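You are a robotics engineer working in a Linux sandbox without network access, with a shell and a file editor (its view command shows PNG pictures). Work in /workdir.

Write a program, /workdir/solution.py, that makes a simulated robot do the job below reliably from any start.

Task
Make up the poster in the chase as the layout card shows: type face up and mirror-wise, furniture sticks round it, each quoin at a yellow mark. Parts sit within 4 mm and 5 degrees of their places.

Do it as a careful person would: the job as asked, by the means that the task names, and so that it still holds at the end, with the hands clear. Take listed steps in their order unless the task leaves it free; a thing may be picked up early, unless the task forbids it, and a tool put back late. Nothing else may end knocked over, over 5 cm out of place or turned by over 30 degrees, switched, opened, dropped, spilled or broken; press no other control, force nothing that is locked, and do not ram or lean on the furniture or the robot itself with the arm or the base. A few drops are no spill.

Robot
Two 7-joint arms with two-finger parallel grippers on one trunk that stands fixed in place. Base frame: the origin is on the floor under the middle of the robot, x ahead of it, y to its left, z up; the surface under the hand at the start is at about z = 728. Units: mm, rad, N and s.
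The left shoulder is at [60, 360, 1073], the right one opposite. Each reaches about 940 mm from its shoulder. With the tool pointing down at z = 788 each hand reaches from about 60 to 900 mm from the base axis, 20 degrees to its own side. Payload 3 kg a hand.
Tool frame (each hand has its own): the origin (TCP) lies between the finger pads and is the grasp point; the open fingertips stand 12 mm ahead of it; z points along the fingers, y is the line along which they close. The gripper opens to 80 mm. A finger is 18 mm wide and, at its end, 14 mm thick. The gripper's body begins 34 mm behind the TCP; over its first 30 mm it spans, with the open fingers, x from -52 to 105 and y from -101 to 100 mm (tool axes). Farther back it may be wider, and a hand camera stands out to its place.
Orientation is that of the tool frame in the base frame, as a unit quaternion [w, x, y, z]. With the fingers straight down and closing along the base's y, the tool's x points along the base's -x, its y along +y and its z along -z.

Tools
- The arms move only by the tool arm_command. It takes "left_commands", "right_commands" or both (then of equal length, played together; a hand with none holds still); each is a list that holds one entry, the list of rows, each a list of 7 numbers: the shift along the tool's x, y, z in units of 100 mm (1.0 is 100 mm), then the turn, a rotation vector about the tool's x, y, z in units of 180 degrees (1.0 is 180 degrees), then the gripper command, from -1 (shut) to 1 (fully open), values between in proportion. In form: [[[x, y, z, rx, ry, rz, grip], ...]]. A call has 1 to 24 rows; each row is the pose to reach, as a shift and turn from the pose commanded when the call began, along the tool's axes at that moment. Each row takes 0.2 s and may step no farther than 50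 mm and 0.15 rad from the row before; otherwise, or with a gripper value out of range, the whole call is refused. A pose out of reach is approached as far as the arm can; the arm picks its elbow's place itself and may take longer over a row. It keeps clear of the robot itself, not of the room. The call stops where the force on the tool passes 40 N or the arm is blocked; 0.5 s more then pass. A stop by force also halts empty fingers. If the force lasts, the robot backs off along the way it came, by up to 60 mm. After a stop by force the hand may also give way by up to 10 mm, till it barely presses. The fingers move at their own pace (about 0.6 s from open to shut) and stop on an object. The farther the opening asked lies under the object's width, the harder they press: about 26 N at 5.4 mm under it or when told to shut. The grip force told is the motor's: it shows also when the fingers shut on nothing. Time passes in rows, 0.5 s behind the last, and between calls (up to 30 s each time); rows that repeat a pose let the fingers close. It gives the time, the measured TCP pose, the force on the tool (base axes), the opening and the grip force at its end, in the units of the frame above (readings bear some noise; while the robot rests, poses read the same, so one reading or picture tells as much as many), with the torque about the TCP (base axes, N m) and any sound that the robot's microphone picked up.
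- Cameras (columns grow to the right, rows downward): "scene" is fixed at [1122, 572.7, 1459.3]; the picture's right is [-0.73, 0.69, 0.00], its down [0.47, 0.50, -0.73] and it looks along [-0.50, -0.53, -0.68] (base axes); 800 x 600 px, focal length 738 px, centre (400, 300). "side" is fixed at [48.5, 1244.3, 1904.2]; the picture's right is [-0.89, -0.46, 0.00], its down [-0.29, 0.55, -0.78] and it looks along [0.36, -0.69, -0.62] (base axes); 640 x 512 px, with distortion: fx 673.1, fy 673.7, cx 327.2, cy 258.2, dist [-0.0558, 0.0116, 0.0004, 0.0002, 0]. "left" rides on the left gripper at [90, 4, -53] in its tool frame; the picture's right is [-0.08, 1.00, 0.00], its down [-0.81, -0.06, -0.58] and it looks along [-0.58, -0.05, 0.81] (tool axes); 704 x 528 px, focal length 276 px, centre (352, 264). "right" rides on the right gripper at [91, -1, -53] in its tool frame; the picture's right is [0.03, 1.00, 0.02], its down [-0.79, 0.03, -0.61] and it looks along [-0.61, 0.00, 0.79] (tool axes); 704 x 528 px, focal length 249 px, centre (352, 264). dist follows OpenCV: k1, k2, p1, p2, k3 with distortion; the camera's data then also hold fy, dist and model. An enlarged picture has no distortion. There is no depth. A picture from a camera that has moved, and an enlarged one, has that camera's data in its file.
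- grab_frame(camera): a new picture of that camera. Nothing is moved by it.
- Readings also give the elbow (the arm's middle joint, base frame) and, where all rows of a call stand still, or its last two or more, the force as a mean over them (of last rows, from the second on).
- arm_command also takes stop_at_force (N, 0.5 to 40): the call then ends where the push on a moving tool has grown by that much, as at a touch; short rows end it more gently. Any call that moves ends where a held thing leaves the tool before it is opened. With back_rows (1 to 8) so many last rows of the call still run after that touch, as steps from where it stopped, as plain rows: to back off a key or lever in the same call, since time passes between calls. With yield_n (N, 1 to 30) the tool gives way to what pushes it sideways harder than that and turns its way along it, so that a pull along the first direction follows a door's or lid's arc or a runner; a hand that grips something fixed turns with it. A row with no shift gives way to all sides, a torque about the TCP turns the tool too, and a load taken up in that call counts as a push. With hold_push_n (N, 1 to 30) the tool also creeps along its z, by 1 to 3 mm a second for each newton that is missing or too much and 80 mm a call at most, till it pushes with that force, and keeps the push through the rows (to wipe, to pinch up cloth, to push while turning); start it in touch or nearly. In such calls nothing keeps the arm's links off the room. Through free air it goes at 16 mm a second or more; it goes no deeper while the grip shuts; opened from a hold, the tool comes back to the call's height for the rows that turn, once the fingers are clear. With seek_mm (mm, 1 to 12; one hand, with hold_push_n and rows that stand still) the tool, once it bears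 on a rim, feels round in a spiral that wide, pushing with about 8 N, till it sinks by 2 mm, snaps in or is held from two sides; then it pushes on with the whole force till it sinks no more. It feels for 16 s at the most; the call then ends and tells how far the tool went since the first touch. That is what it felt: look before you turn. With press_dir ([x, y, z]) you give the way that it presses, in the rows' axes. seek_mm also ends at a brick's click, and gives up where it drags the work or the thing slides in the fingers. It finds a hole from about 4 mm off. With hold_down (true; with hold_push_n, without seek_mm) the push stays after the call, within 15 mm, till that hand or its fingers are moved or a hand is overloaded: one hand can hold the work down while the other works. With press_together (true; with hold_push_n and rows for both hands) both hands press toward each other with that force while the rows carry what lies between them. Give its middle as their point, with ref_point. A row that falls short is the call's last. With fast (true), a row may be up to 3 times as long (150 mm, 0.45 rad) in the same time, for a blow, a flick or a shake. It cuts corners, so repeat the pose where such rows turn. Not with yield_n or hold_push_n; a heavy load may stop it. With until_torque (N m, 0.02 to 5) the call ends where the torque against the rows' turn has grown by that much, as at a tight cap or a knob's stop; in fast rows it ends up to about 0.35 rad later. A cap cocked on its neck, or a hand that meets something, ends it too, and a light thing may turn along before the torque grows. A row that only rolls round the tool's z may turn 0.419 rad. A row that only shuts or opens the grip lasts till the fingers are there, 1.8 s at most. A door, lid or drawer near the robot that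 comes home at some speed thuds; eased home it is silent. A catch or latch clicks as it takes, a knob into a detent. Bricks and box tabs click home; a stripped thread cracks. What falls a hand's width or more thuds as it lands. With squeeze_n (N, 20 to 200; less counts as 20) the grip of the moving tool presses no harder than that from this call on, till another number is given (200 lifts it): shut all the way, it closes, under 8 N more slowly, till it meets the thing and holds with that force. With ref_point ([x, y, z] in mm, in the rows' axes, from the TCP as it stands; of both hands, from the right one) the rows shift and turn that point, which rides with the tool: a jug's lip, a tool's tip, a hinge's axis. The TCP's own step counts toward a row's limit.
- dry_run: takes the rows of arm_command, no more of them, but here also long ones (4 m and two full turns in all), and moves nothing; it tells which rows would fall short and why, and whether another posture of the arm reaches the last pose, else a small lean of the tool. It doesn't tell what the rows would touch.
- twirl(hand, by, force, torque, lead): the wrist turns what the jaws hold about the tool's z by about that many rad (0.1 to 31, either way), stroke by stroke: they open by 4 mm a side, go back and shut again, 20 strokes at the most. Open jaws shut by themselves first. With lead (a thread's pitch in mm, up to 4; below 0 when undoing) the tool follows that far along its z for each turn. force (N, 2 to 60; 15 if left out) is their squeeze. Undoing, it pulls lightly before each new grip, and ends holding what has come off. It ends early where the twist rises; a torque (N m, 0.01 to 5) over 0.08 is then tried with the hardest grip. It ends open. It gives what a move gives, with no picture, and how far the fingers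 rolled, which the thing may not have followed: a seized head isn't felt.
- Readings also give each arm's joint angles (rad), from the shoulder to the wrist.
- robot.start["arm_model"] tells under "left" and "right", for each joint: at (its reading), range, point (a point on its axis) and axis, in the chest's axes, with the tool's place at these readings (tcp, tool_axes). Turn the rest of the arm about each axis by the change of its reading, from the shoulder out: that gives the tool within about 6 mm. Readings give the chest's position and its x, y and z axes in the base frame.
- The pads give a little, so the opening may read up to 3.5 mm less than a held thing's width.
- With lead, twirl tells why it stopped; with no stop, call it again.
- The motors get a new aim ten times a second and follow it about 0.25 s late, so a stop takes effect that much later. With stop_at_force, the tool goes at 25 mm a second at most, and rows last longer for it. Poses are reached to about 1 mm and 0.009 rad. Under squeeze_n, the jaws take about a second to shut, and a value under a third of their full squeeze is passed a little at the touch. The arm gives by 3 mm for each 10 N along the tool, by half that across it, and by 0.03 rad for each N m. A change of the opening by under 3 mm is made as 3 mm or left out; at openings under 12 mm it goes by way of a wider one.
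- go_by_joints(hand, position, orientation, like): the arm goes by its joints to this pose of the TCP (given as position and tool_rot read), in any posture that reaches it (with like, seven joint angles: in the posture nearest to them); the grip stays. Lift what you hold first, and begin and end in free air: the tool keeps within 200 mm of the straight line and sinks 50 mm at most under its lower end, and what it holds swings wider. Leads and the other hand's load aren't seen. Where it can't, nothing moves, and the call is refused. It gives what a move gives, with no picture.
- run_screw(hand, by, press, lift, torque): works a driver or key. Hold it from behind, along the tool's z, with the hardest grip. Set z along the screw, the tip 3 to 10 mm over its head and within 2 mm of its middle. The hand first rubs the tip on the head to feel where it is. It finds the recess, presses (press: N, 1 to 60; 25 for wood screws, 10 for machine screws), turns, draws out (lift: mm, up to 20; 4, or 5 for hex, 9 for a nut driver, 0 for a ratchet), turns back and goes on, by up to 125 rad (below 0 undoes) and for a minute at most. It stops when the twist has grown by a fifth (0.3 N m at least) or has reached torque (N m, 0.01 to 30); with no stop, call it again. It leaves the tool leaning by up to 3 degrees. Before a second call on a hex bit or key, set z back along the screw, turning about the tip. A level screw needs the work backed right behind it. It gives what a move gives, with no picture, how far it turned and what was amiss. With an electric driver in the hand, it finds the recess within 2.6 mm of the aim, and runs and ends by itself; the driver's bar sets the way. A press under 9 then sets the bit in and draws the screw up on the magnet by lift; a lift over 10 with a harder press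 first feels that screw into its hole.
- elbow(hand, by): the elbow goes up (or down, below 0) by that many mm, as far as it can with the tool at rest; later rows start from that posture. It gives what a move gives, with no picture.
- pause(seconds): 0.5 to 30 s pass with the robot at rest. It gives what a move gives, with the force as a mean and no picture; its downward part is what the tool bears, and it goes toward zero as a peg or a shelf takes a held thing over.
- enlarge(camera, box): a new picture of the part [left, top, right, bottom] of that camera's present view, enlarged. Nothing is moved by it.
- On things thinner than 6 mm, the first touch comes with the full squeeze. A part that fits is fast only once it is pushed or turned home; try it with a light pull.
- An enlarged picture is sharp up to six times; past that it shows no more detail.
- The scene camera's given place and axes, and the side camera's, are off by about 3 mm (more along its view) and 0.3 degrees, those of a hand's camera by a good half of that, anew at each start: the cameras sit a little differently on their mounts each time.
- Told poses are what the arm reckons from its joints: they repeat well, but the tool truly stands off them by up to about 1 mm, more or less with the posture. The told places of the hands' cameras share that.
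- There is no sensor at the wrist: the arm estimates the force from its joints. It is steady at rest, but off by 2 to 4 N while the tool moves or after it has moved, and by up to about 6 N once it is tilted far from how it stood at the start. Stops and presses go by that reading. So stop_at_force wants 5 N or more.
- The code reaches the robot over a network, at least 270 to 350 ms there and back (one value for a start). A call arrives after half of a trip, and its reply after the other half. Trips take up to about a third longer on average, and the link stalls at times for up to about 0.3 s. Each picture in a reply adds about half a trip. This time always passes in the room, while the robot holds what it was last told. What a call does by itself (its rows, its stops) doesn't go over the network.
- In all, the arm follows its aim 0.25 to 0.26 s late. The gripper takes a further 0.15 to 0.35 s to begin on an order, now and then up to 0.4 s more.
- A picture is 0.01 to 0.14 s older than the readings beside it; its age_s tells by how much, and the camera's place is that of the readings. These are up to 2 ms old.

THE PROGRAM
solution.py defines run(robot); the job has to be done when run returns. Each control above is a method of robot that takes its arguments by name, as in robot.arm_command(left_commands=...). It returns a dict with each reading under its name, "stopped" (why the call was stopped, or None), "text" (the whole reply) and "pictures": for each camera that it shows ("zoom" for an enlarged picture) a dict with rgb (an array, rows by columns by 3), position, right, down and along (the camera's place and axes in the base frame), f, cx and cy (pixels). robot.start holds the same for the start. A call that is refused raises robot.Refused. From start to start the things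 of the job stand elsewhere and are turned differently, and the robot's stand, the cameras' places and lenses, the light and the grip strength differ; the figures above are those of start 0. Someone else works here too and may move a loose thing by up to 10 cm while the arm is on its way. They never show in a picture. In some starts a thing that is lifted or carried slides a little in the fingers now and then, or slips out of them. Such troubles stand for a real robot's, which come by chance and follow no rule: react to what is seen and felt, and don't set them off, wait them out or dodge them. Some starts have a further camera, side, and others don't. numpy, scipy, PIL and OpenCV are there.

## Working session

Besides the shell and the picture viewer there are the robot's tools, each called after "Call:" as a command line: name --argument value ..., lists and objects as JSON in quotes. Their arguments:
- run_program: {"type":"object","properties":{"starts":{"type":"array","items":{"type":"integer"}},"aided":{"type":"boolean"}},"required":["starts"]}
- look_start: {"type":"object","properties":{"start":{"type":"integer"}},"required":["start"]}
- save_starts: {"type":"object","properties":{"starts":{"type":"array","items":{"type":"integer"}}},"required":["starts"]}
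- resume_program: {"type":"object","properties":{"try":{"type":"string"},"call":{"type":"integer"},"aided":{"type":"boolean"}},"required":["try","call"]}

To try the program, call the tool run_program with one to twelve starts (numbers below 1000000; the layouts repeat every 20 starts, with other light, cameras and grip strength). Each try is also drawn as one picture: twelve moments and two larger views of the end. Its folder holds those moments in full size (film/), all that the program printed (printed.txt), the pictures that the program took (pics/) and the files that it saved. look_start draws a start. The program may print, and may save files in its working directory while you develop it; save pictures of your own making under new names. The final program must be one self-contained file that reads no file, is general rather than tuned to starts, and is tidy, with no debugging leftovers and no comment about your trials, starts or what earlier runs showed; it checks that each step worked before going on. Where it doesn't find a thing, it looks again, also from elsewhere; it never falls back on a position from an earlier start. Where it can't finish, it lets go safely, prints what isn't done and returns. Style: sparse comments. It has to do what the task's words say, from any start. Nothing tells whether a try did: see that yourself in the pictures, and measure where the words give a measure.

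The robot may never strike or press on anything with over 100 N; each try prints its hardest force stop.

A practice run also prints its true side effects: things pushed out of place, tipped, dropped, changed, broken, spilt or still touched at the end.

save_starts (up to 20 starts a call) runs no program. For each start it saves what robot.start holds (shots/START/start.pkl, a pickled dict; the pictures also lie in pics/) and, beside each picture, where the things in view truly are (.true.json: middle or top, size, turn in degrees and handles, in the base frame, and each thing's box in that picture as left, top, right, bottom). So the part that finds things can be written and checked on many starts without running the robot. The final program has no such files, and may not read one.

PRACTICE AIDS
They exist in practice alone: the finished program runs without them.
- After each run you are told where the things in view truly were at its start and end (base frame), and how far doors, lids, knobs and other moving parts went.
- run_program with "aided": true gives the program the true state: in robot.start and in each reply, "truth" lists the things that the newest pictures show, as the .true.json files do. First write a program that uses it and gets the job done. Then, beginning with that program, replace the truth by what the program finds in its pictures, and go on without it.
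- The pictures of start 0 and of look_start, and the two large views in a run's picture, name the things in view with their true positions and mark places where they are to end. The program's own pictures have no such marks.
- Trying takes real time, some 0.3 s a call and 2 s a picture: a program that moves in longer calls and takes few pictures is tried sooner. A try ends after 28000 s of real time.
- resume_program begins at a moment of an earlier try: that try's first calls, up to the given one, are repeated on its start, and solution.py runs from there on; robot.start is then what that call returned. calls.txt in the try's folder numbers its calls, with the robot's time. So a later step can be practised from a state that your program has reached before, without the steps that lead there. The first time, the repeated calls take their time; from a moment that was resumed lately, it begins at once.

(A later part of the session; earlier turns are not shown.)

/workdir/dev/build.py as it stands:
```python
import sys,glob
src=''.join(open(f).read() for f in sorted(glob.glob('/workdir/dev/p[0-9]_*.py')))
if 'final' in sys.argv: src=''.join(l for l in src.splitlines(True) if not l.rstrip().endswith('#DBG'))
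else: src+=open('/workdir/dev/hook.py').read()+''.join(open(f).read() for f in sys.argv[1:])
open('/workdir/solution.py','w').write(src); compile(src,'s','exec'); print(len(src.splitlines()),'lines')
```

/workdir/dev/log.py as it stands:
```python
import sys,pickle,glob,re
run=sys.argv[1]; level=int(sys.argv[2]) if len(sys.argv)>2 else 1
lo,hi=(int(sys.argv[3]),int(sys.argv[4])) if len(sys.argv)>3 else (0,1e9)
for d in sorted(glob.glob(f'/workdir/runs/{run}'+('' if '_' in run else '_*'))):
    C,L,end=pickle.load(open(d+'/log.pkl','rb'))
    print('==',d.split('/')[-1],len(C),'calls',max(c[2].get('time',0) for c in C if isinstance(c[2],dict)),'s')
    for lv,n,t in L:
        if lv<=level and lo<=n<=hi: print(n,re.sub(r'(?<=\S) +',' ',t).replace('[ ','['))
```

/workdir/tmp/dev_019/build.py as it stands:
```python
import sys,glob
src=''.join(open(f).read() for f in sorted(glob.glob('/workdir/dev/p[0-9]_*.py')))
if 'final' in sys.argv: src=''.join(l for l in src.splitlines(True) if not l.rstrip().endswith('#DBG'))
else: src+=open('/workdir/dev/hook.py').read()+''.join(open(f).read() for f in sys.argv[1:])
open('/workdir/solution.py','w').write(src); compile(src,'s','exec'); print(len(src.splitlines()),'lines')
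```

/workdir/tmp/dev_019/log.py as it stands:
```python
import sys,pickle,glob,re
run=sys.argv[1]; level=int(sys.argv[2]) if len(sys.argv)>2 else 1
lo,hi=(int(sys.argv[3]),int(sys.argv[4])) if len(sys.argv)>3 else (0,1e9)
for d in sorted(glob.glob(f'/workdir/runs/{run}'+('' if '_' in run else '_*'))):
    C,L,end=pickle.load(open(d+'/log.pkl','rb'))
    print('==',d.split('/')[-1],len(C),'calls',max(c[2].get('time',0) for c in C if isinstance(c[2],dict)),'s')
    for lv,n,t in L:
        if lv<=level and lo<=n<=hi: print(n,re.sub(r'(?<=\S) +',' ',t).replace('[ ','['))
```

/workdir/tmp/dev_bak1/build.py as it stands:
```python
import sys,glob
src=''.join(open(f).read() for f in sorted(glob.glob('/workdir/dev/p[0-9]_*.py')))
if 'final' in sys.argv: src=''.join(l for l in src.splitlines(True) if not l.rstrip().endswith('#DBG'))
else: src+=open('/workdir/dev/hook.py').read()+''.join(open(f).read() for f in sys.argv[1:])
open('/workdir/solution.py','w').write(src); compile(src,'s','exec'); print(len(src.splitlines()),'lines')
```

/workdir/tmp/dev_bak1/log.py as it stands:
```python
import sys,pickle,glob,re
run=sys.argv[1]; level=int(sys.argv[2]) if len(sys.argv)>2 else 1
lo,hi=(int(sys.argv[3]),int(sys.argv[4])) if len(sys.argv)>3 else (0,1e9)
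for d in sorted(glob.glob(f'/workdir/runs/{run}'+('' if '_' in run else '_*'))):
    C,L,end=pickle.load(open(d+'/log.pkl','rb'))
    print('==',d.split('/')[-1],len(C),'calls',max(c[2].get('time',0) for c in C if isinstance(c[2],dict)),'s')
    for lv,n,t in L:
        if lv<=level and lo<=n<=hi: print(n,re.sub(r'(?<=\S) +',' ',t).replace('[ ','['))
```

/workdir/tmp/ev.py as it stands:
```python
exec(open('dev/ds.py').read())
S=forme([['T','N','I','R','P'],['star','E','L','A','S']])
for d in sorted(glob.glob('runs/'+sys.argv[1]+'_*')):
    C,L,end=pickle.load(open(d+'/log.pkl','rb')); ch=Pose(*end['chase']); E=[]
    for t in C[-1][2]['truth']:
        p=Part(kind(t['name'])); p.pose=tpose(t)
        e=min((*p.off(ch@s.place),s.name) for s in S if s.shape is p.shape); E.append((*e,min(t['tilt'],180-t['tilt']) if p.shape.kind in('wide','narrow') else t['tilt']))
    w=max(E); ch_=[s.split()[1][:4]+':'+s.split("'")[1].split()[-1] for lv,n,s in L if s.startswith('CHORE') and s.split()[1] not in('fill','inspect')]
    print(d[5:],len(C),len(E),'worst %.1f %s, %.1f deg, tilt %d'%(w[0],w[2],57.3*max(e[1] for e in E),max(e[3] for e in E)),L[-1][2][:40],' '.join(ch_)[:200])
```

Call:
run_program --starts '[119,109,102,105,113,37839]' --aided true

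```text
start 119: the program ran to its end; ended at 1261 s after 542 calls; force stops 0; side effects: none; picture: runs/043_start119/film.png
truly, at the start (base frame, mm): wide furniture stick middle [506.0, -236.0, 743.0], turned -91.0 degrees; wide furniture stick middle [636.0, -299.0, 743.0], turned -98.0 degrees; poster letter t middle [610.0, 205.0, 747.0], turned 110.0 degrees; poster letter n middle [667.0, 342.0, 747.0], turned -129.0 degrees; poster letter i middle [421.0, -280.0, 747.0], turned -3.0 degrees; poster letter r middle [523.0, 340.0, 747.0], turned 90.0 degrees; poster letter p middle [449.0, 351.0, 747.0], turned -106.0 degrees; star ornament middle [448.0, -88.0, 747.0], turned 62.0 degrees; poster letter e middle [651.0, 151.0, 747.0], turned 96.0 degrees; poster letter l middle [730.0, 202.0, 747.0], turned -30.0 degrees; poster letter a middle [497.0, 169.0, 747.0], turned 75.0 degrees; poster letter s middle [559.0, 263.0, 747.0], turned 26.0 degrees; thick brass rule middle [587.0, -292.0, 747.0], turned -109.0 degrees; narrow furniture stick middle [545.0, -297.0, 743.0], turned -105.0 degrees; narrow furniture stick middle [690.0, -325.0, 743.0], turned -77.0 degrees; poster quoin middle [468.0, 242.0, 743.0], turned 66.0 degrees
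truly, at the end (base frame, mm): wide furniture stick middle [519.0, 79.0, 749.0], turned 28.0 degrees; wide furniture stick middle [610.0, 36.0, 749.0], turned 118.0 degrees; poster letter t middle [556.0, 70.0, 753.0], turned -62.0 degrees; poster letter n middle [570.0, 42.0, 753.0], turned -62.0 degrees; poster letter i middle [582.0, 21.0, 753.0], turned 118.0 degrees; poster letter r middle [593.0, 0.0, 753.0], turned -62.0 degrees; poster letter p middle [607.0, -27.0, 753.0], turned -62.0 degrees; star ornament middle [512.0, 50.0, 753.0], turned -62.0 degrees; poster letter e middle [524.0, 27.0, 753.0], turned -62.0 degrees; poster letter l middle [536.0, 4.0, 753.0], turned -62.0 degrees; poster letter a middle [550.0, -22.0, 753.0], turned -62.0 degrees; poster letter s middle [565.0, -50.0, 753.0], turned -62.0 degrees; thick brass rule middle [561.0, 9.0, 753.0], turned -62.0 degrees; narrow furniture stick middle [515.0, -15.0, 749.0], turned 118.0 degrees; narrow furniture stick middle [592.0, -60.0, 749.0], turned -153.0 degrees; poster quoin middle [501.0, -22.0, 749.0], turned 117.0 degrees
The forme is made up.

start 109: the program ran to its end; ended at 999 s after 453 calls; force stops 0; side effects: none; picture: runs/043_start109/film.png
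truly, at the start (base frame, mm): wide furniture stick middle [749.0, -246.0, 742.0], turned 76.0 degrees; wide furniture stick middle [590.0, -221.0, 742.0], turned 102.0 degrees; poster letter t middle [428.0, 267.0, 745.0], turned 170.0 degrees; poster letter n middle [432.0, 201.0, 745.0], turned -129.0 degrees; poster letter i middle [670.0, 329.0, 745.0], turned -144.0 degrees; poster letter r middle [601.0, 167.0, 745.0], turned 69.0 degrees; poster letter p middle [408.0, 431.0, 745.0], turned 136.0 degrees; star ornament middle [532.0, 152.0, 745.0], turned -179.0 degrees; poster letter e middle [737.0, 292.0, 745.0], turned -40.0 degrees; poster letter l middle [588.0, 312.0, 745.0], turned -30.0 degrees; poster letter a middle [438.0, -176.0, 745.0], turned 54.0 degrees; poster letter s middle [476.0, -256.0, 745.0], turned -107.0 degrees; thick brass rule middle [534.0, -244.0, 745.0], turned 105.0 degrees; narrow furniture stick middle [647.0, -272.0, 742.0], turned 85.0 degrees; narrow furniture stick middle [437.0, 26.0, 742.0], turned -60.0 degrees; poster quoin middle [524.0, 348.0, 742.0], turned -37.0 degrees
truly, at the end (base frame, mm): wide furniture stick middle [666.0, 6.0, 748.0], turned 94.0 degrees; wide furniture stick middle [600.0, 82.0, 748.0], turned -176.0 degrees; poster letter t middle [631.0, 59.0, 751.0], turned -86.0 degrees; poster letter n middle [633.0, 28.0, 751.0], turned -86.0 degrees; poster letter i middle [634.0, 4.0, 751.0], turned -86.0 degrees; poster letter r middle [636.0, -19.0, 751.0], turned -86.0 degrees; poster letter p middle [638.0, -50.0, 751.0], turned -86.0 degrees; star ornament middle [583.0, 59.0, 751.0], turned -86.0 degrees; poster letter e middle [584.0, 33.0, 751.0], turned -86.0 degrees; poster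 letter l middle [586.0, 7.0, 751.0], turned -86.0 degrees; poster letter a middle [588.0, -23.0, 751.0], turned -86.0 degrees; poster letter s middle [590.0, -54.0, 751.0], turned -86.0 degrees; thick brass rule middle [610.0, 3.0, 751.0], turned -86.0 degrees; narrow furniture stick middle [609.0, -74.0, 748.0], turned -176.0 degrees; narrow furniture stick middle [559.0, 0.0, 748.0], turned -86.0 degrees; poster quoin middle [544.0, -2.0, 748.0], turned 94.0 degrees
The forme is made up.

start 102: the program ran to its end; ended at 1171 s after 512 calls; force stops 0; side effects: none; picture: runs/043_start102/film.png
truly, at the start (base frame, mm): wide furniture stick middle [520.0, -302.0, 740.0], turned -94.0 degrees; wide furniture stick middle [605.0, -319.0, 740.0], turned -131.0 degrees; poster letter t middle [775.0, -133.0, 743.0], turned -63.0 degrees; poster letter n middle [481.0, 4.0, 743.0], turned 47.0 degrees; poster letter i middle [474.0, 108.0, 743.0], turned -71.0 degrees; poster letter r middle [704.0, 173.0, 743.0], turned 106.0 degrees; poster letter p middle [598.0, 271.0, 743.0], turned 172.0 degrees; star ornament middle [680.0, 61.0, 743.0], turned 160.0 degrees; poster letter e middle [595.0, 58.0, 743.0], turned -108.0 degrees; poster letter l middle [786.0, -59.0, 743.0], turned -43.0 degrees; poster letter a middle [556.0, 122.0, 743.0], turned 96.0 degrees; poster letter s middle [694.0, 235.0, 743.0], turned -94.0 degrees; thick brass rule middle [695.0, -321.0, 743.0], turned 88.0 degrees; narrow furniture stick middle [802.0, -283.0, 740.0], turned -128.0 degrees; narrow furniture stick middle [606.0, -461.0, 740.0], turned -1.0 degrees; poster quoin middle [488.0, -103.0, 740.0], turned 99.0 degrees
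truly, at the end (base frame, mm): wide furniture stick middle [630.0, -13.0, 746.0], turned -178.0 degrees; wide furniture stick middle [693.0, -91.0, 746.0], turned 92.0 degrees; poster letter t middle [659.0, -37.0, 749.0], turned -88.0 degrees; poster letter n middle [660.0, -68.0, 749.0], turned -88.0 degrees; poster letter i middle [661.0, -92.0, 749.0], turned -88.0 degrees; poster letter r middle [662.0, -116.0, 749.0], turned -88.0 degrees; poster letter p middle [663.0, -146.0, 749.0], turned -88.0 degrees; star ornament middle [611.0, -36.0, 749.0], turned -88.0 degrees; poster letter e middle [612.0, -61.0, 749.0], turned -88.0 degrees; poster letter l middle [613.0, -88.0, 749.0], turned -88.0 degrees; poster letter a middle [614.0, -117.0, 749.0], turned -88.0 degrees; poster letter s middle [615.0, -149.0, 749.0], turned -88.0 degrees; thick brass rule middle [637.0, -92.0, 749.0], turned 92.0 degrees; narrow furniture stick middle [636.0, -169.0, 746.0], turned -178.0 degrees; narrow furniture stick middle [586.0, -95.0, 746.0], turned 92.0 degrees; poster quoin middle [636.0, -184.0, 746.0], turned 2.0 degrees
The forme is made up.

start 105: the program ran to its end; ended at 1259 s after 546 calls; force stops 0; side effects: none; picture: runs/043_start105/film.png
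truly, at the start (base frame, mm): wide furniture stick middle [612.0, -258.0, 738.0], turned 110.0 degrees; wide furniture stick middle [563.0, -309.0, 738.0], turned 91.0 degrees; poster letter t middle [640.0, 208.0, 742.0], turned 76.0 degrees; poster letter n middle [783.0, 262.0, 742.0], turned -41.0 degrees; poster letter i middle [521.0, 266.0, 742.0], turned 86.0 degrees; poster letter r middle [602.0, 288.0, 742.0], turned 32.0 degrees; poster letter p middle [750.0, 178.0, 742.0], turned -2.0 degrees; star ornament middle [442.0, -241.0, 742.0], turned 20.0 degrees; poster letter e middle [519.0, 422.0, 742.0], turned -126.0 degrees; poster letter l middle [438.0, 326.0, 742.0], turned 114.0 degrees; poster letter a middle [452.0, -164.0, 742.0], turned 66.0 degrees; poster letter s middle [436.0, 234.0, 742.0], turned -92.0 degrees; thick brass rule middle [770.0, 1.0, 742.0], turned -62.0 degrees; narrow furniture stick middle [755.0, -164.0, 738.0], turned 90.0 degrees; narrow furniture stick middle [691.0, -256.0, 738.0], turned 82.0 degrees; poster quoin middle [488.0, 358.0, 739.0], turned 159.0 degrees
truly, at the end (base frame, mm): wide furniture stick middle [658.0, -5.0, 744.0], turned 104.0 degrees; wide furniture stick middle [581.0, 58.0, 744.0], turned -166.0 degrees; poster letter t middle [614.0, 41.0, 748.0], turned -76.0 degrees; poster letter n middle [621.0, 11.0, 748.0], turned -76.0 degrees; poster letter i middle [627.0, -13.0, 748.0], turned 104.0 degrees; poster letter r middle [633.0, -36.0, 748.0], turned -76.0 degrees; poster letter p middle [640.0, -66.0, 748.0], turned -76.0 degrees; star ornament middle [567.0, 31.0, 748.0], turned -76.0 degrees; poster letter e middle [573.0, 7.0, 748.0], turned -76.0 degrees; poster letter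 l middle [579.0, -19.0, 748.0], turned -76.0 degrees; poster letter a middle [586.0, -48.0, 748.0], turned -76.0 degrees; poster letter s middle [594.0, -78.0, 748.0], turned -76.0 degrees; thick brass rule middle [604.0, -19.0, 748.0], turned -76.0 degrees; narrow furniture stick middle [617.0, -94.0, 744.0], turned 14.0 degrees; narrow furniture stick middle [554.0, -31.0, 744.0], turned 104.0 degrees; poster quoin middle [540.0, -35.0, 745.0], turned -77.0 degrees
The forme is made up.

start 113: the program ran to its end; ended at 1089 s after 476 calls; force stops 0; side effects: none; picture: runs/043_start113/film.png
truly, at the start (base frame, mm): wide furniture stick middle [733.0, -202.0, 737.0], turned -84.0 degrees; wide furniture stick middle [553.0, -229.0, 737.0], turned -95.0 degrees; poster letter t middle [797.0, 164.0, 740.0], turned -46.0 degrees; poster letter n middle [708.0, 430.0, 740.0], turned -83.0 degrees; poster letter i middle [812.0, 253.0, 740.0], turned 1.0 degrees; poster letter r middle [509.0, -333.0, 740.0], turned 83.0 degrees; poster letter p middle [669.0, 319.0, 740.0], turned 136.0 degrees; star ornament middle [504.0, 298.0, 740.0], turned -61.0 degrees; poster letter e middle [603.0, 204.0, 740.0], turned 78.0 degrees; poster letter l middle [576.0, 339.0, 740.0], turned 101.0 degrees; poster letter a middle [725.0, 276.0, 740.0], turned 150.0 degrees; poster letter s middle [509.0, 116.0, 740.0], turned 105.0 degrees; thick brass rule middle [474.0, -176.0, 740.0], turned -75.0 degrees; narrow furniture stick middle [686.0, -253.0, 737.0], turned -92.0 degrees; narrow furniture stick middle [610.0, -189.0, 737.0], turned -97.0 degrees; poster quoin middle [474.0, -29.0, 737.0], turned -101.0 degrees
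truly, at the end (base frame, mm): wide furniture stick middle [740.0, 65.0, 743.0], turned -74.0 degrees; wide furniture stick middle [659.0, 125.0, 743.0], turned -164.0 degrees; poster letter t middle [694.0, 109.0, 746.0], turned -74.0 degrees; poster letter n middle [702.0, 79.0, 746.0], turned -74.0 degrees; poster letter i middle [709.0, 56.0, 746.0], turned -74.0 degrees; poster letter r middle [716.0, 33.0, 746.0], turned -74.0 degrees; poster letter p middle [725.0, 4.0, 746.0], turned -74.0 degrees; star ornament middle [647.0, 98.0, 746.0], turned -74.0 degrees; poster letter e middle [654.0, 73.0, 746.0], turned -74.0 degrees; poster letter l middle [662.0, 48.0, 746.0], turned -74.0 degrees; poster letter a middle [670.0, 20.0, 746.0], turned -74.0 degrees; poster letter s middle [679.0, -10.0, 746.0], turned -74.0 degrees; thick brass rule middle [686.0, 49.0, 746.0], turned 106.0 degrees; narrow furniture stick middle [702.0, -25.0, 743.0], turned -163.0 degrees; narrow furniture stick middle [637.0, 35.0, 743.0], turned -74.0 degrees; poster quoin middle [708.0, -40.0, 743.0], turned 17.0 degrees
The forme is made up.

start 37839: the program ran to its end; ended at 1086 s after 485 calls; force stops 0; side effects: none; picture: runs/043_start37839/film.png
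truly, at the start (base frame, mm): wide furniture stick middle [506.0, -236.0, 735.0], turned -91.0 degrees; wide furniture stick middle [636.0, -299.0, 735.0], turned -98.0 degrees; poster letter t middle [610.0, 205.0, 739.0], turned 110.0 degrees; poster letter n middle [667.0, 342.0, 739.0], turned -129.0 degrees; poster letter i middle [421.0, -280.0, 739.0], turned -3.0 degrees; poster letter r middle [523.0, 340.0, 739.0], turned 90.0 degrees; poster letter p middle [449.0, 351.0, 739.0], turned -106.0 degrees; star ornament middle [448.0, -88.0, 739.0], turned 62.0 degrees; poster letter e middle [651.0, 151.0, 739.0], turned 96.0 degrees; poster letter l middle [730.0, 202.0, 739.0], turned -30.0 degrees; poster letter a middle [497.0, 169.0, 739.0], turned 75.0 degrees; poster letter s middle [559.0, 263.0, 739.0], turned 26.0 degrees; thick brass rule middle [587.0, -292.0, 739.0], turned -109.0 degrees; narrow furniture stick middle [545.0, -297.0, 735.0], turned -105.0 degrees; narrow furniture stick middle [690.0, -325.0, 735.0], turned -77.0 degrees; poster quoin middle [468.0, 242.0, 736.0], turned 66.0 degrees
truly, at the end (base frame, mm): wide furniture stick middle [519.0, 79.0, 741.0], turned -152.0 degrees; wide furniture stick middle [610.0, 36.0, 741.0], turned -62.0 degrees; poster letter t middle [556.0, 70.0, 745.0], turned -62.0 degrees; poster letter n middle [570.0, 43.0, 745.0], turned -62.0 degrees; poster letter i middle [582.0, 21.0, 745.0], turned -62.0 degrees; poster letter r middle [593.0, 0.0, 745.0], turned -62.0 degrees; poster letter p middle [607.0, -27.0, 745.0], turned -63.0 degrees; star ornament middle [512.0, 50.0, 745.0], turned -62.0 degrees; poster letter e middle [524.0, 27.0, 745.0], turned -62.0 degrees; poster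 letter l middle [536.0, 4.0, 745.0], turned -62.0 degrees; poster letter a middle [550.0, -22.0, 745.0], turned -62.0 degrees; poster letter s middle [564.0, -50.0, 745.0], turned -63.0 degrees; thick brass rule middle [560.0, 10.0, 745.0], turned 118.0 degrees; narrow furniture stick middle [514.0, -14.0, 741.0], turned 117.0 degrees; narrow furniture stick middle [591.0, -60.0, 741.0], turned -153.0 degrees; poster quoin middle [501.0, -21.0, 742.0], turned 117.0 degrees
The forme is made up.
```

```bash
cd /workdir && cp tmp/solution_037.py solution.py && python3 tmp/ev.py 043; for d in runs/043_*; do python3 dev/log.py ${d#runs/} 2 | grep "==\|SABOT\|SETBACK\|slide\|set foot stick\|found\|BUG\|aside" | cut -c1-110; done
```

```text
043_start102 513 16 worst 1.8 foot stick, 0.4 deg, tilt 0 open [] hunt:wide nudg:stick hunt:T hunt:I nudg:I hunt:rule nudg:rule hunt:E hunt:narrow nudg:stick nudg:stick
043_start105 547 16 worst 1.7 right stick, 0.9 deg, tilt 0 open [] hunt:wide hunt:rule lay_:left hunt:A hunt:A lay_:left nudg:stick
043_start109 454 16 worst 2.2 right stick, 0.4 deg, tilt 0 open [] hunt:wide nudg:stick hunt:rule nudg:rule hunt:narrow nudg:stick nudg:stick
043_start113 477 16 worst 1.8 sort T, 0.5 deg, tilt 0 open [] nudg:stick nudg:stick hunt:rule nudg:rule hunt:rule hunt:narrow nudg:stick nudg:stick
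043_start119 543 16 worst 1.8 foot stick, 0.6 deg, tilt 0 open [] hunt:wide nudg:stick nudg:stick nudg:stick hunt:rule nudg:rule hunt:rule hunt:narrow nudg:stick hunt:narrow nudg:stick nudg:stick nudg:stick
043_start37839 486 16 worst 0.9 left stick, 0.5 deg, tilt 0 open [] hunt:wide nudg:stick hunt:wide nudg:stick nudg:stick hunt:E hunt:narrow nudg:stick nudg:stick
== 043_start102 513 calls 1169.8 s
72 SABOTAGE wide [90.5 131.6 8. ] [-8.15 -1.68 7.92] 2.6497997022970288
79 SETBACK the head stick is not seen in its place
85    found 1 ('0.95', array([691.01, -82.64, 21.93]), array([0.12, 0.01, -0.99]))
94    slide wide [0.38 -9.68 -0.02] press 0 short 0.4 [0. -0. 0.]
112 SETBACK stopped in row 5 (right hand): the held thing left the tool; the commanded pose is now the
119    found 1 ('0.93', array([755.34, -111.38, 10.66]), array([0., 0., 1.]))
170 SETBACK stopped in row 16 (left hand): the held thing left the tool; the commanded pose is now the
177    found 1 ('0.83', array([659.34, -96.63, 17.88]), array([0., -0., 1.]))
188    slide I [-0.2 5.08 0. ] press 0 short -0.1 [0. -0. 0.]
247 SABOTAGE rule [90.5 76.1 11.65] [-3.46 -2.89 7.99] 0.3
254 SETBACK the rule is not seen in its place
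260    found 1 ('0.84', array([634.83, -87.86, 25.53]), array([-0.12, 0.01, 0.99]))
269    slide rule [0.23 -5.92 -0. ] press 0 short -0.5 [0. -0. 0.]
307 SETBACK stopped in row 5 (left hand): the held thing left the tool; the commanded pose is now the 
315    found 1 ('0.90', array([621.51, 35.04, 11.17]), array([-0., 0., 1.]))
416    set foot stick [3.03 -0.97 0.37] 0.005
425 SABOTAGE narrow [166.5 71.05 8. ] [2.88 4.4 7.9 ] 9.328485765610385
432 SETBACK the right stick is not seen in its place
438    found 1 ('0.89', array([640.6 , -171.13, 21.12]), array([0.12, 0. , 0.99]))
447    slide narrow [-6.09 -0.23 -0.01] press 0 short 0.2 [0. -0. 0.]
478    slide narrow [-0.2 4.76 -0. ] press 0 short -0.2 [0.7 0.03 -0. ]
== 043_start105 547 calls 1258.7 s
71 SETBACK stopped in row 4 (right hand): the held thing left the tool; the commanded pose is now the
78    found 1 ('1.04', array([623.03, -244.61, 8.66]), array([-0., -0., -1.]))
201 SETBACK stopped in row 11 (left hand): the held thing left the tool; the commanded pose is now the
208    found 1 ('0.78', array([593.69, -22.32, 8.98]), array([0., -1., 0.]))
219    slide rule [-27.91 -7.86 0. ] press 3.2 short -0.2 [0. -0. 0.]
251 CHORE lay_aside ['left'] 1
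251    aside rule [0. 0. 1.] [440. -40. 741.92]
349 SETBACK stopped in row 7 (right hand): the held thing left the tool; the commanded pose is now the
357    found 1 ('0.97', array([574.75, -66.48, 17.75]), array([-0., 0., 1.]))
372 SETBACK the A is not in the fingers
380    found 1 ('0.92', array([575.63, -63.24, 17.72]), array([-0., 0., 1.]))
394 CHORE lay_aside ['left'] 1
394    aside A [0. 0. 1.] [440. -60. 741.92]
463    set foot stick [3.31 -0.7 0.4 ] 0.005
463 SETBACK the foot stick is not seen in its place
472    slide narrow [-0.92 3.75 -0. ] press 0 short -0.3 [0.34 0.08 -0. ]
== 043_start109 454 calls 998.1 s
72 SABOTAGE wide [90.5 131.6 8. ] [-6.08 -2.62 7.79] 2.342396830545179
79 SETBACK the head stick is not seen in its place
85    found 1 ('0.92', array([662.85, 13.66, 21.8 ]), array([0.12, 0. , -0.99]))
94    slide wide [0.54 -8.29 0. ] press 0 short -0.6 [0. -0. 0.]
209 SABOTAGE rule [90.5 76.1 11.65] [-7.27 -1.84 7.9 ] 2.2436541544113906
216 SETBACK the rule is not seen in its place
222    found 1 ('0.81', array([608.43, 11.61, 25.88]), array([0.12, -0.01, 0.99]))
231    slide rule [0.64 -10. 0.02] press 0 short -0.4 [0. -0. 0.]
345 SABOTAGE narrow [91.7 24.6 8. ] [-8.21 -1.99 7.88] 0.9551754867295476
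352    set foot stick None None
352 SETBACK the foot stick is not seen in its place
358    found 1 ('0.86', array([557.03, 7.8 , 22.4 ]), array([0.12, 0. , -0.99]))
367    slide narrow [0.77 -11.94 0.01] press 0 short -0.5 [0. -0. 0.]
400    slide narrow [2.82 0.18 0. ] press 0 short 0.2 [0.05 -0.7 0. ]
== 043_start113 477 calls 1088.0 s
73 SABOTAGE wide [90.5 131.6 8. ] [-4.7 -2.49 7.85] 9.626068272212898
80 SETBACK the head stick is not seen in its place
90    slide wide [2.05 -6.89 -0.01] press 0 short -0.0 [0. -0. 0.]
104    slide wide [2.07 0.62 0. ] press 0 short -0.1 [0. -0. 0.]
220 SABOTAGE rule [90.5 76.1 11.65] [-4.92 -2.13 7.95] 1.1059184713182804
227 SETBACK the rule is not seen in its place
233    found 1 ('0.81', array([683.08, 55.4 , 26.22]), array([0.12, -0. , 0.99]))
242    slide rule [2.16 -7.23 0. ] press 0 short -0.1 [0. -0. 0.]
252    found 1 ('0.89', array([685.28, 47.6 , 17.63]), array([0., -0., 1.]))
366 SABOTAGE narrow [91.7 24.6 8. ] [-7.23 -2.32 8.03] 15.315390772191012
373    set foot stick None None
373 SETBACK the foot stick is not seen in its place
379    found 1 ('0.91', array([632.19, 42.78, 22.66]), array([0.12, 0.02, -0.99]))
389    slide narrow [3.11 -10.46 -0.01] press 0 short 0.2 [0. -0. 0.]
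422    slide narrow [3.19 0.95 0.01] press 0 short -0.0 [0.2 -0.67 0. ]
== 043_start119 543 calls 1260.6 s
55 SABOTAGE wide [10.5 71.05 8. ] [3. -3.96 7.85] 3.4302278050013415
62 SETBACK the left stick is not seen in its place
68    found 1 ('0.91', array([516.99, 73.23, 22.91]), array([-0.11, -0. , -0.99]))
78    slide wide [5.8 3.01 0.01] press 0 short 0.2 [0. -0. 0.]
92    slide wide [-2.18 4.19 -0. ] press 0 short -0.5 [0. -0. 0.]
112 SABOTAGE wide [90.5 131.6 8. ] [-4.62 -2.05 7.65] 3.1973874350922507
119 SETBACK the head stick is not seen in its place
128    slide wide [3. -5.8 0.01] press 0 short -0.8 [0. -0. 0.]
242 SABOTAGE rule [90.5 76.1 11.65] [-7.18 -1.36 7.85] 1.7538214682964097
249 SETBACK the rule is not seen in its place
255    found 1 ('0.83', array([557.29, 16.6 , 27.08]), array([-0.12, 0.01, 0.99]))
264    slide rule [4.36 -8.43 0.01] press 0 short 0.6 [0. -0. 0.]
280    found 1 ('0.92', array([560.62, 7.97, 18.32]), array([-0., -0., 1.]))
384 SABOTAGE narrow [91.7 24.6 8. ] [-8.61 -2.94 8.03] 2.7812507401485718
391    set foot stick [2.36 -3.75 1.24] 0.003
391 SETBACK the foot stick is not seen in its place
403    found 1 ('0.94', array([508.71, -8.54, 22.59]), array([0.12, -0. , -0.99]))
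412    slide narrow [4.95 -9.56 -0.01] press 0 short -0.2 [0. -0. 0.]
431 SABOTAGE narrow [166.5 71.05 8. ] [2.67 6.32 7.97] 15.240317578691425
438 SETBACK the right stick is not seen in its place
444    found 1 ('0.90', array([599.3 , -57.8 , 22.63]), array([0.12, -0. , 0.99]))
454    slide narrow [-7.88 -4.08 -0.01] press 0 short -0.3 [0. -0. 0.]
468    slide narrow [3.68 1.92 0. ] press 0 short -0.6 [0.32 -0.62 0. ]
500    slide narrow [-1.74 3.34 0. ] press 0 short 0.2 [0.62 0.32 -0. ]
== 043_start37839 486 calls 1085.1 s
55 SABOTAGE wide [10.5 71.05 8. ] [1.91 -6.55 7.92] 2.906347551739844
62 SETBACK the left stick is not seen in its place
74    found 1 ('0.94', array([513.9 , 73.3 , 22.85]), array([-0.11, 0.01, 0.99]))
84    slide wide [8.08 4.23 0.01] press 0 short -0.7 [0. -0. 0.]
105 SABOTAGE wide [90.5 131.6 8. ] [-6.28 -1.37 7.82] 3.7997022786256047
112 SETBACK the head stick is not seen in its place
118    found 1 ('0.92', array([604.35, 40.88, 23.13]), array([-0.12, 0.02, 0.99]))
127    slide wide [4.01 -7.69 0. ] press 0 short 0.3 [0. -0. 0.]
141    slide wide [2.58 1.34 0. ] press 0 short -0.5 [0. -0. 0.]
178    found 1 ('0.93', array([713.92, 74.11, 12.61]), array([-0., -0., 1.]))
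385    set foot stick [0.33 -0.32 0.65] 0.001
395 SABOTAGE narrow [166.5 71.05 8. ] [2.1 -4.62 7.94] 0.3
402 SETBACK the right stick is not seen in its place
408    found 1 ('0.92', array([587.62, -63.12, 22.37]), array([-0.11, -0. , -0.99]))
419    slide narrow [6.51 3.38 0.01] press 0 short 0.3 [0. -0. 0.]
450    slide narrow [-1.52 2.92 -0. ] press 0 short 0.5 [0.62 0.32 -0. ]
```

```bash
cd /workdir && python3 dev/build.py final && awk 'length>120' solution.py; grep -n "DBG\|LOG" solution.py; wc solution.py; cp solution.py tmp/solution_044.py; diff tmp/solution_037.py solution.py
```

```text
1783 lines
 1783 11721 93545 solution.py
880a881,890
>     def perched(self, part):
>         return part.shape.long and not self.lies_flat(part) and part.shape.uprightness(part.pose.R[2]) > 0.98
> 
>     def perches(self, shape, pose):
>         """For a stick that lies flat, the poses with one end on top of what is next to it; else the flat pose."""
>         if abs(pose.R[2, 0]) > 0.01:
>             return [self.settled(shape, pose)]
>         return [pose.moved(end + WALL_HIGH / 2 * Z, np.cross(end, Z) * WALL_HIGH / MEASURE)
>                 for end in (pose.R @ X, pose.R @ -X) if not self.has_room(shape, pose.moved(6 * end))]
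> 
891,892c901,905
<             guesses = [(pose, FAR_REACH) for pose in shape.lookalikes(start) if self.has_room(shape, pose)]
<             if max(entry[0] for entry in rated) < 0.82:
---
>             others, match = shape.lookalikes(start), max(entry[0] for entry in rated)
>             if shape.long and (match < 0.72 or part is doubted or len(views) > 1):
>                 others += self.perches(shape, start)
>             guesses = [(pose, FAR_REACH) for pose in others if self.has_room(shape, pose)]
>             if match < 0.82:
1005c1018
<     offsets = [offset for offset in ((0, 20, -20, 38, -38, 55, -55) if long else (0, 3, -3, 8, -8, 15, -15))
---
>     offsets = [offset for offset in ((0, 20, -20, 38, -38, 55, -55, 62, -62) if long else (0, 3, -3, 8, -8, 15, -15))
1014c1027
<                 + 25 * abs(lean) + 80 * abs(skew) + 2 * out_of_sight)
---
>                 + 25 * abs(lean) + 80 * abs(skew) + 2 * out_of_sight + 8 * (abs(offset) > 60))
1279d1291
< NEARLY = (14, 0.3)
1522c1534,1536
<             tool = tool.moved(((goal.p - entry.p) @ way - 0.3) * way)
---
>             # A raised end lunges as it falls, and must not come down on its neighbour.
>             short = 0.3 + 25 * max(-np.sign(rest.R[2, 2]) * rest.R[:, 2] @ way, 0)
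>             tool = tool.moved(((goal.p - entry.p) @ way - short) * way)
1651,1657c1665,1674
<     def occupant(self, slot, distance=3.2, angle=0.065):
<         place = self.bench.chase @ slot.place
<         for part in self.bench.known():
<             close = np.less(part.off(place), (distance, angle)).all()
<             if part.shape is slot.shape and close and self.bench.stands(part):
<                 return part
<         return None
---
>     def parts_at(self, slot, distance, angle):
>         return [part for part in self.bench.known() if part.shape is slot.shape
>                 and np.less(part.off(self.bench.chase @ slot.place), (distance, angle)).all()]
> 
>     def occupant(self, slot):
>         return next(filter(self.bench.stands, self.parts_at(slot, 3.2, 0.065)), None)
> 
>     def near_misses(self):
>         return {part: slot for slot in self.open_slots() for part in self.parts_at(slot, 14, 0.3)
>                 if self.bench.stands(part) or self.bench.perched(part)}
1671,1674c1688,1692
<         """The filled slots whose parts leave too little room in this one."""
<         filled = [other for other in self.slots if self.occupant(other)]
<         entry, gap = entry_for(slot.shape, self.bench.chase @ slot.packed, self.bench.standing(*self.loose()))
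<         return [other for other in filled if gap < min(0.35 + 0.2 * self.tries[self.fill, slot], 1.4)
---
>         """The filled slots whose parts leave too little room in this one, and less than they could."""
>         bench, filled = self.bench, [other for other in self.slots if self.occupant(other)]
>         entry, gap = entry_for(slot.shape, bench.chase @ slot.packed, bench.standing(*self.loose()))
>         _, most = entry_for(slot.shape, slot.packed, CHASE.blocks + [o.shape.box.at(o.packed) for o in filled])
>         return [other for other in filled if gap < min(0.35 + 0.2 * self.tries[self.fill, slot], 1.4, most - 0.2)
1678,1679c1696,1698
<         bench = self.bench
<         off = (slot.packed.p + 0.8 * sum(slot.pushes) - bench.chase.inv()(part.pose.p)) * [1, 1, 0]
---
>         bench, pose = self.bench, self.bench.chase.inv() @ part.pose
>         beyond = -2 * np.sign(pose.R[2, 0]) * pose.R[:, 0] if bench.perched(part) else 0.8 * sum(slot.pushes)
>         off = (slot.packed.p + beyond - pose.p) * [1, 1, 0]
1723c1742
<         strays = self.strays()
---
>         strays, misses = self.strays(), self.near_misses()
1726,1727c1745,1746
<         yield from ((12, self.rearrange, part) for part in strays if not bench.stands(part))
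<         yield from ((4, self.nudge, slot, near) for slot in self.open_slots() if (near := self.occupant(slot, *NEARLY)))
---
>         yield from ((12, self.rearrange, part) for part in strays if not bench.stands(part) and part not in misses)
>         yield from ((4, self.nudge, slot, part) for part, slot in misses.items())
1750c1769
<             surprised = not done or any(self.occupant(slot, *NEARLY) for slot in self.open_slots())
---
>             surprised = not done or any(self.near_misses())
```

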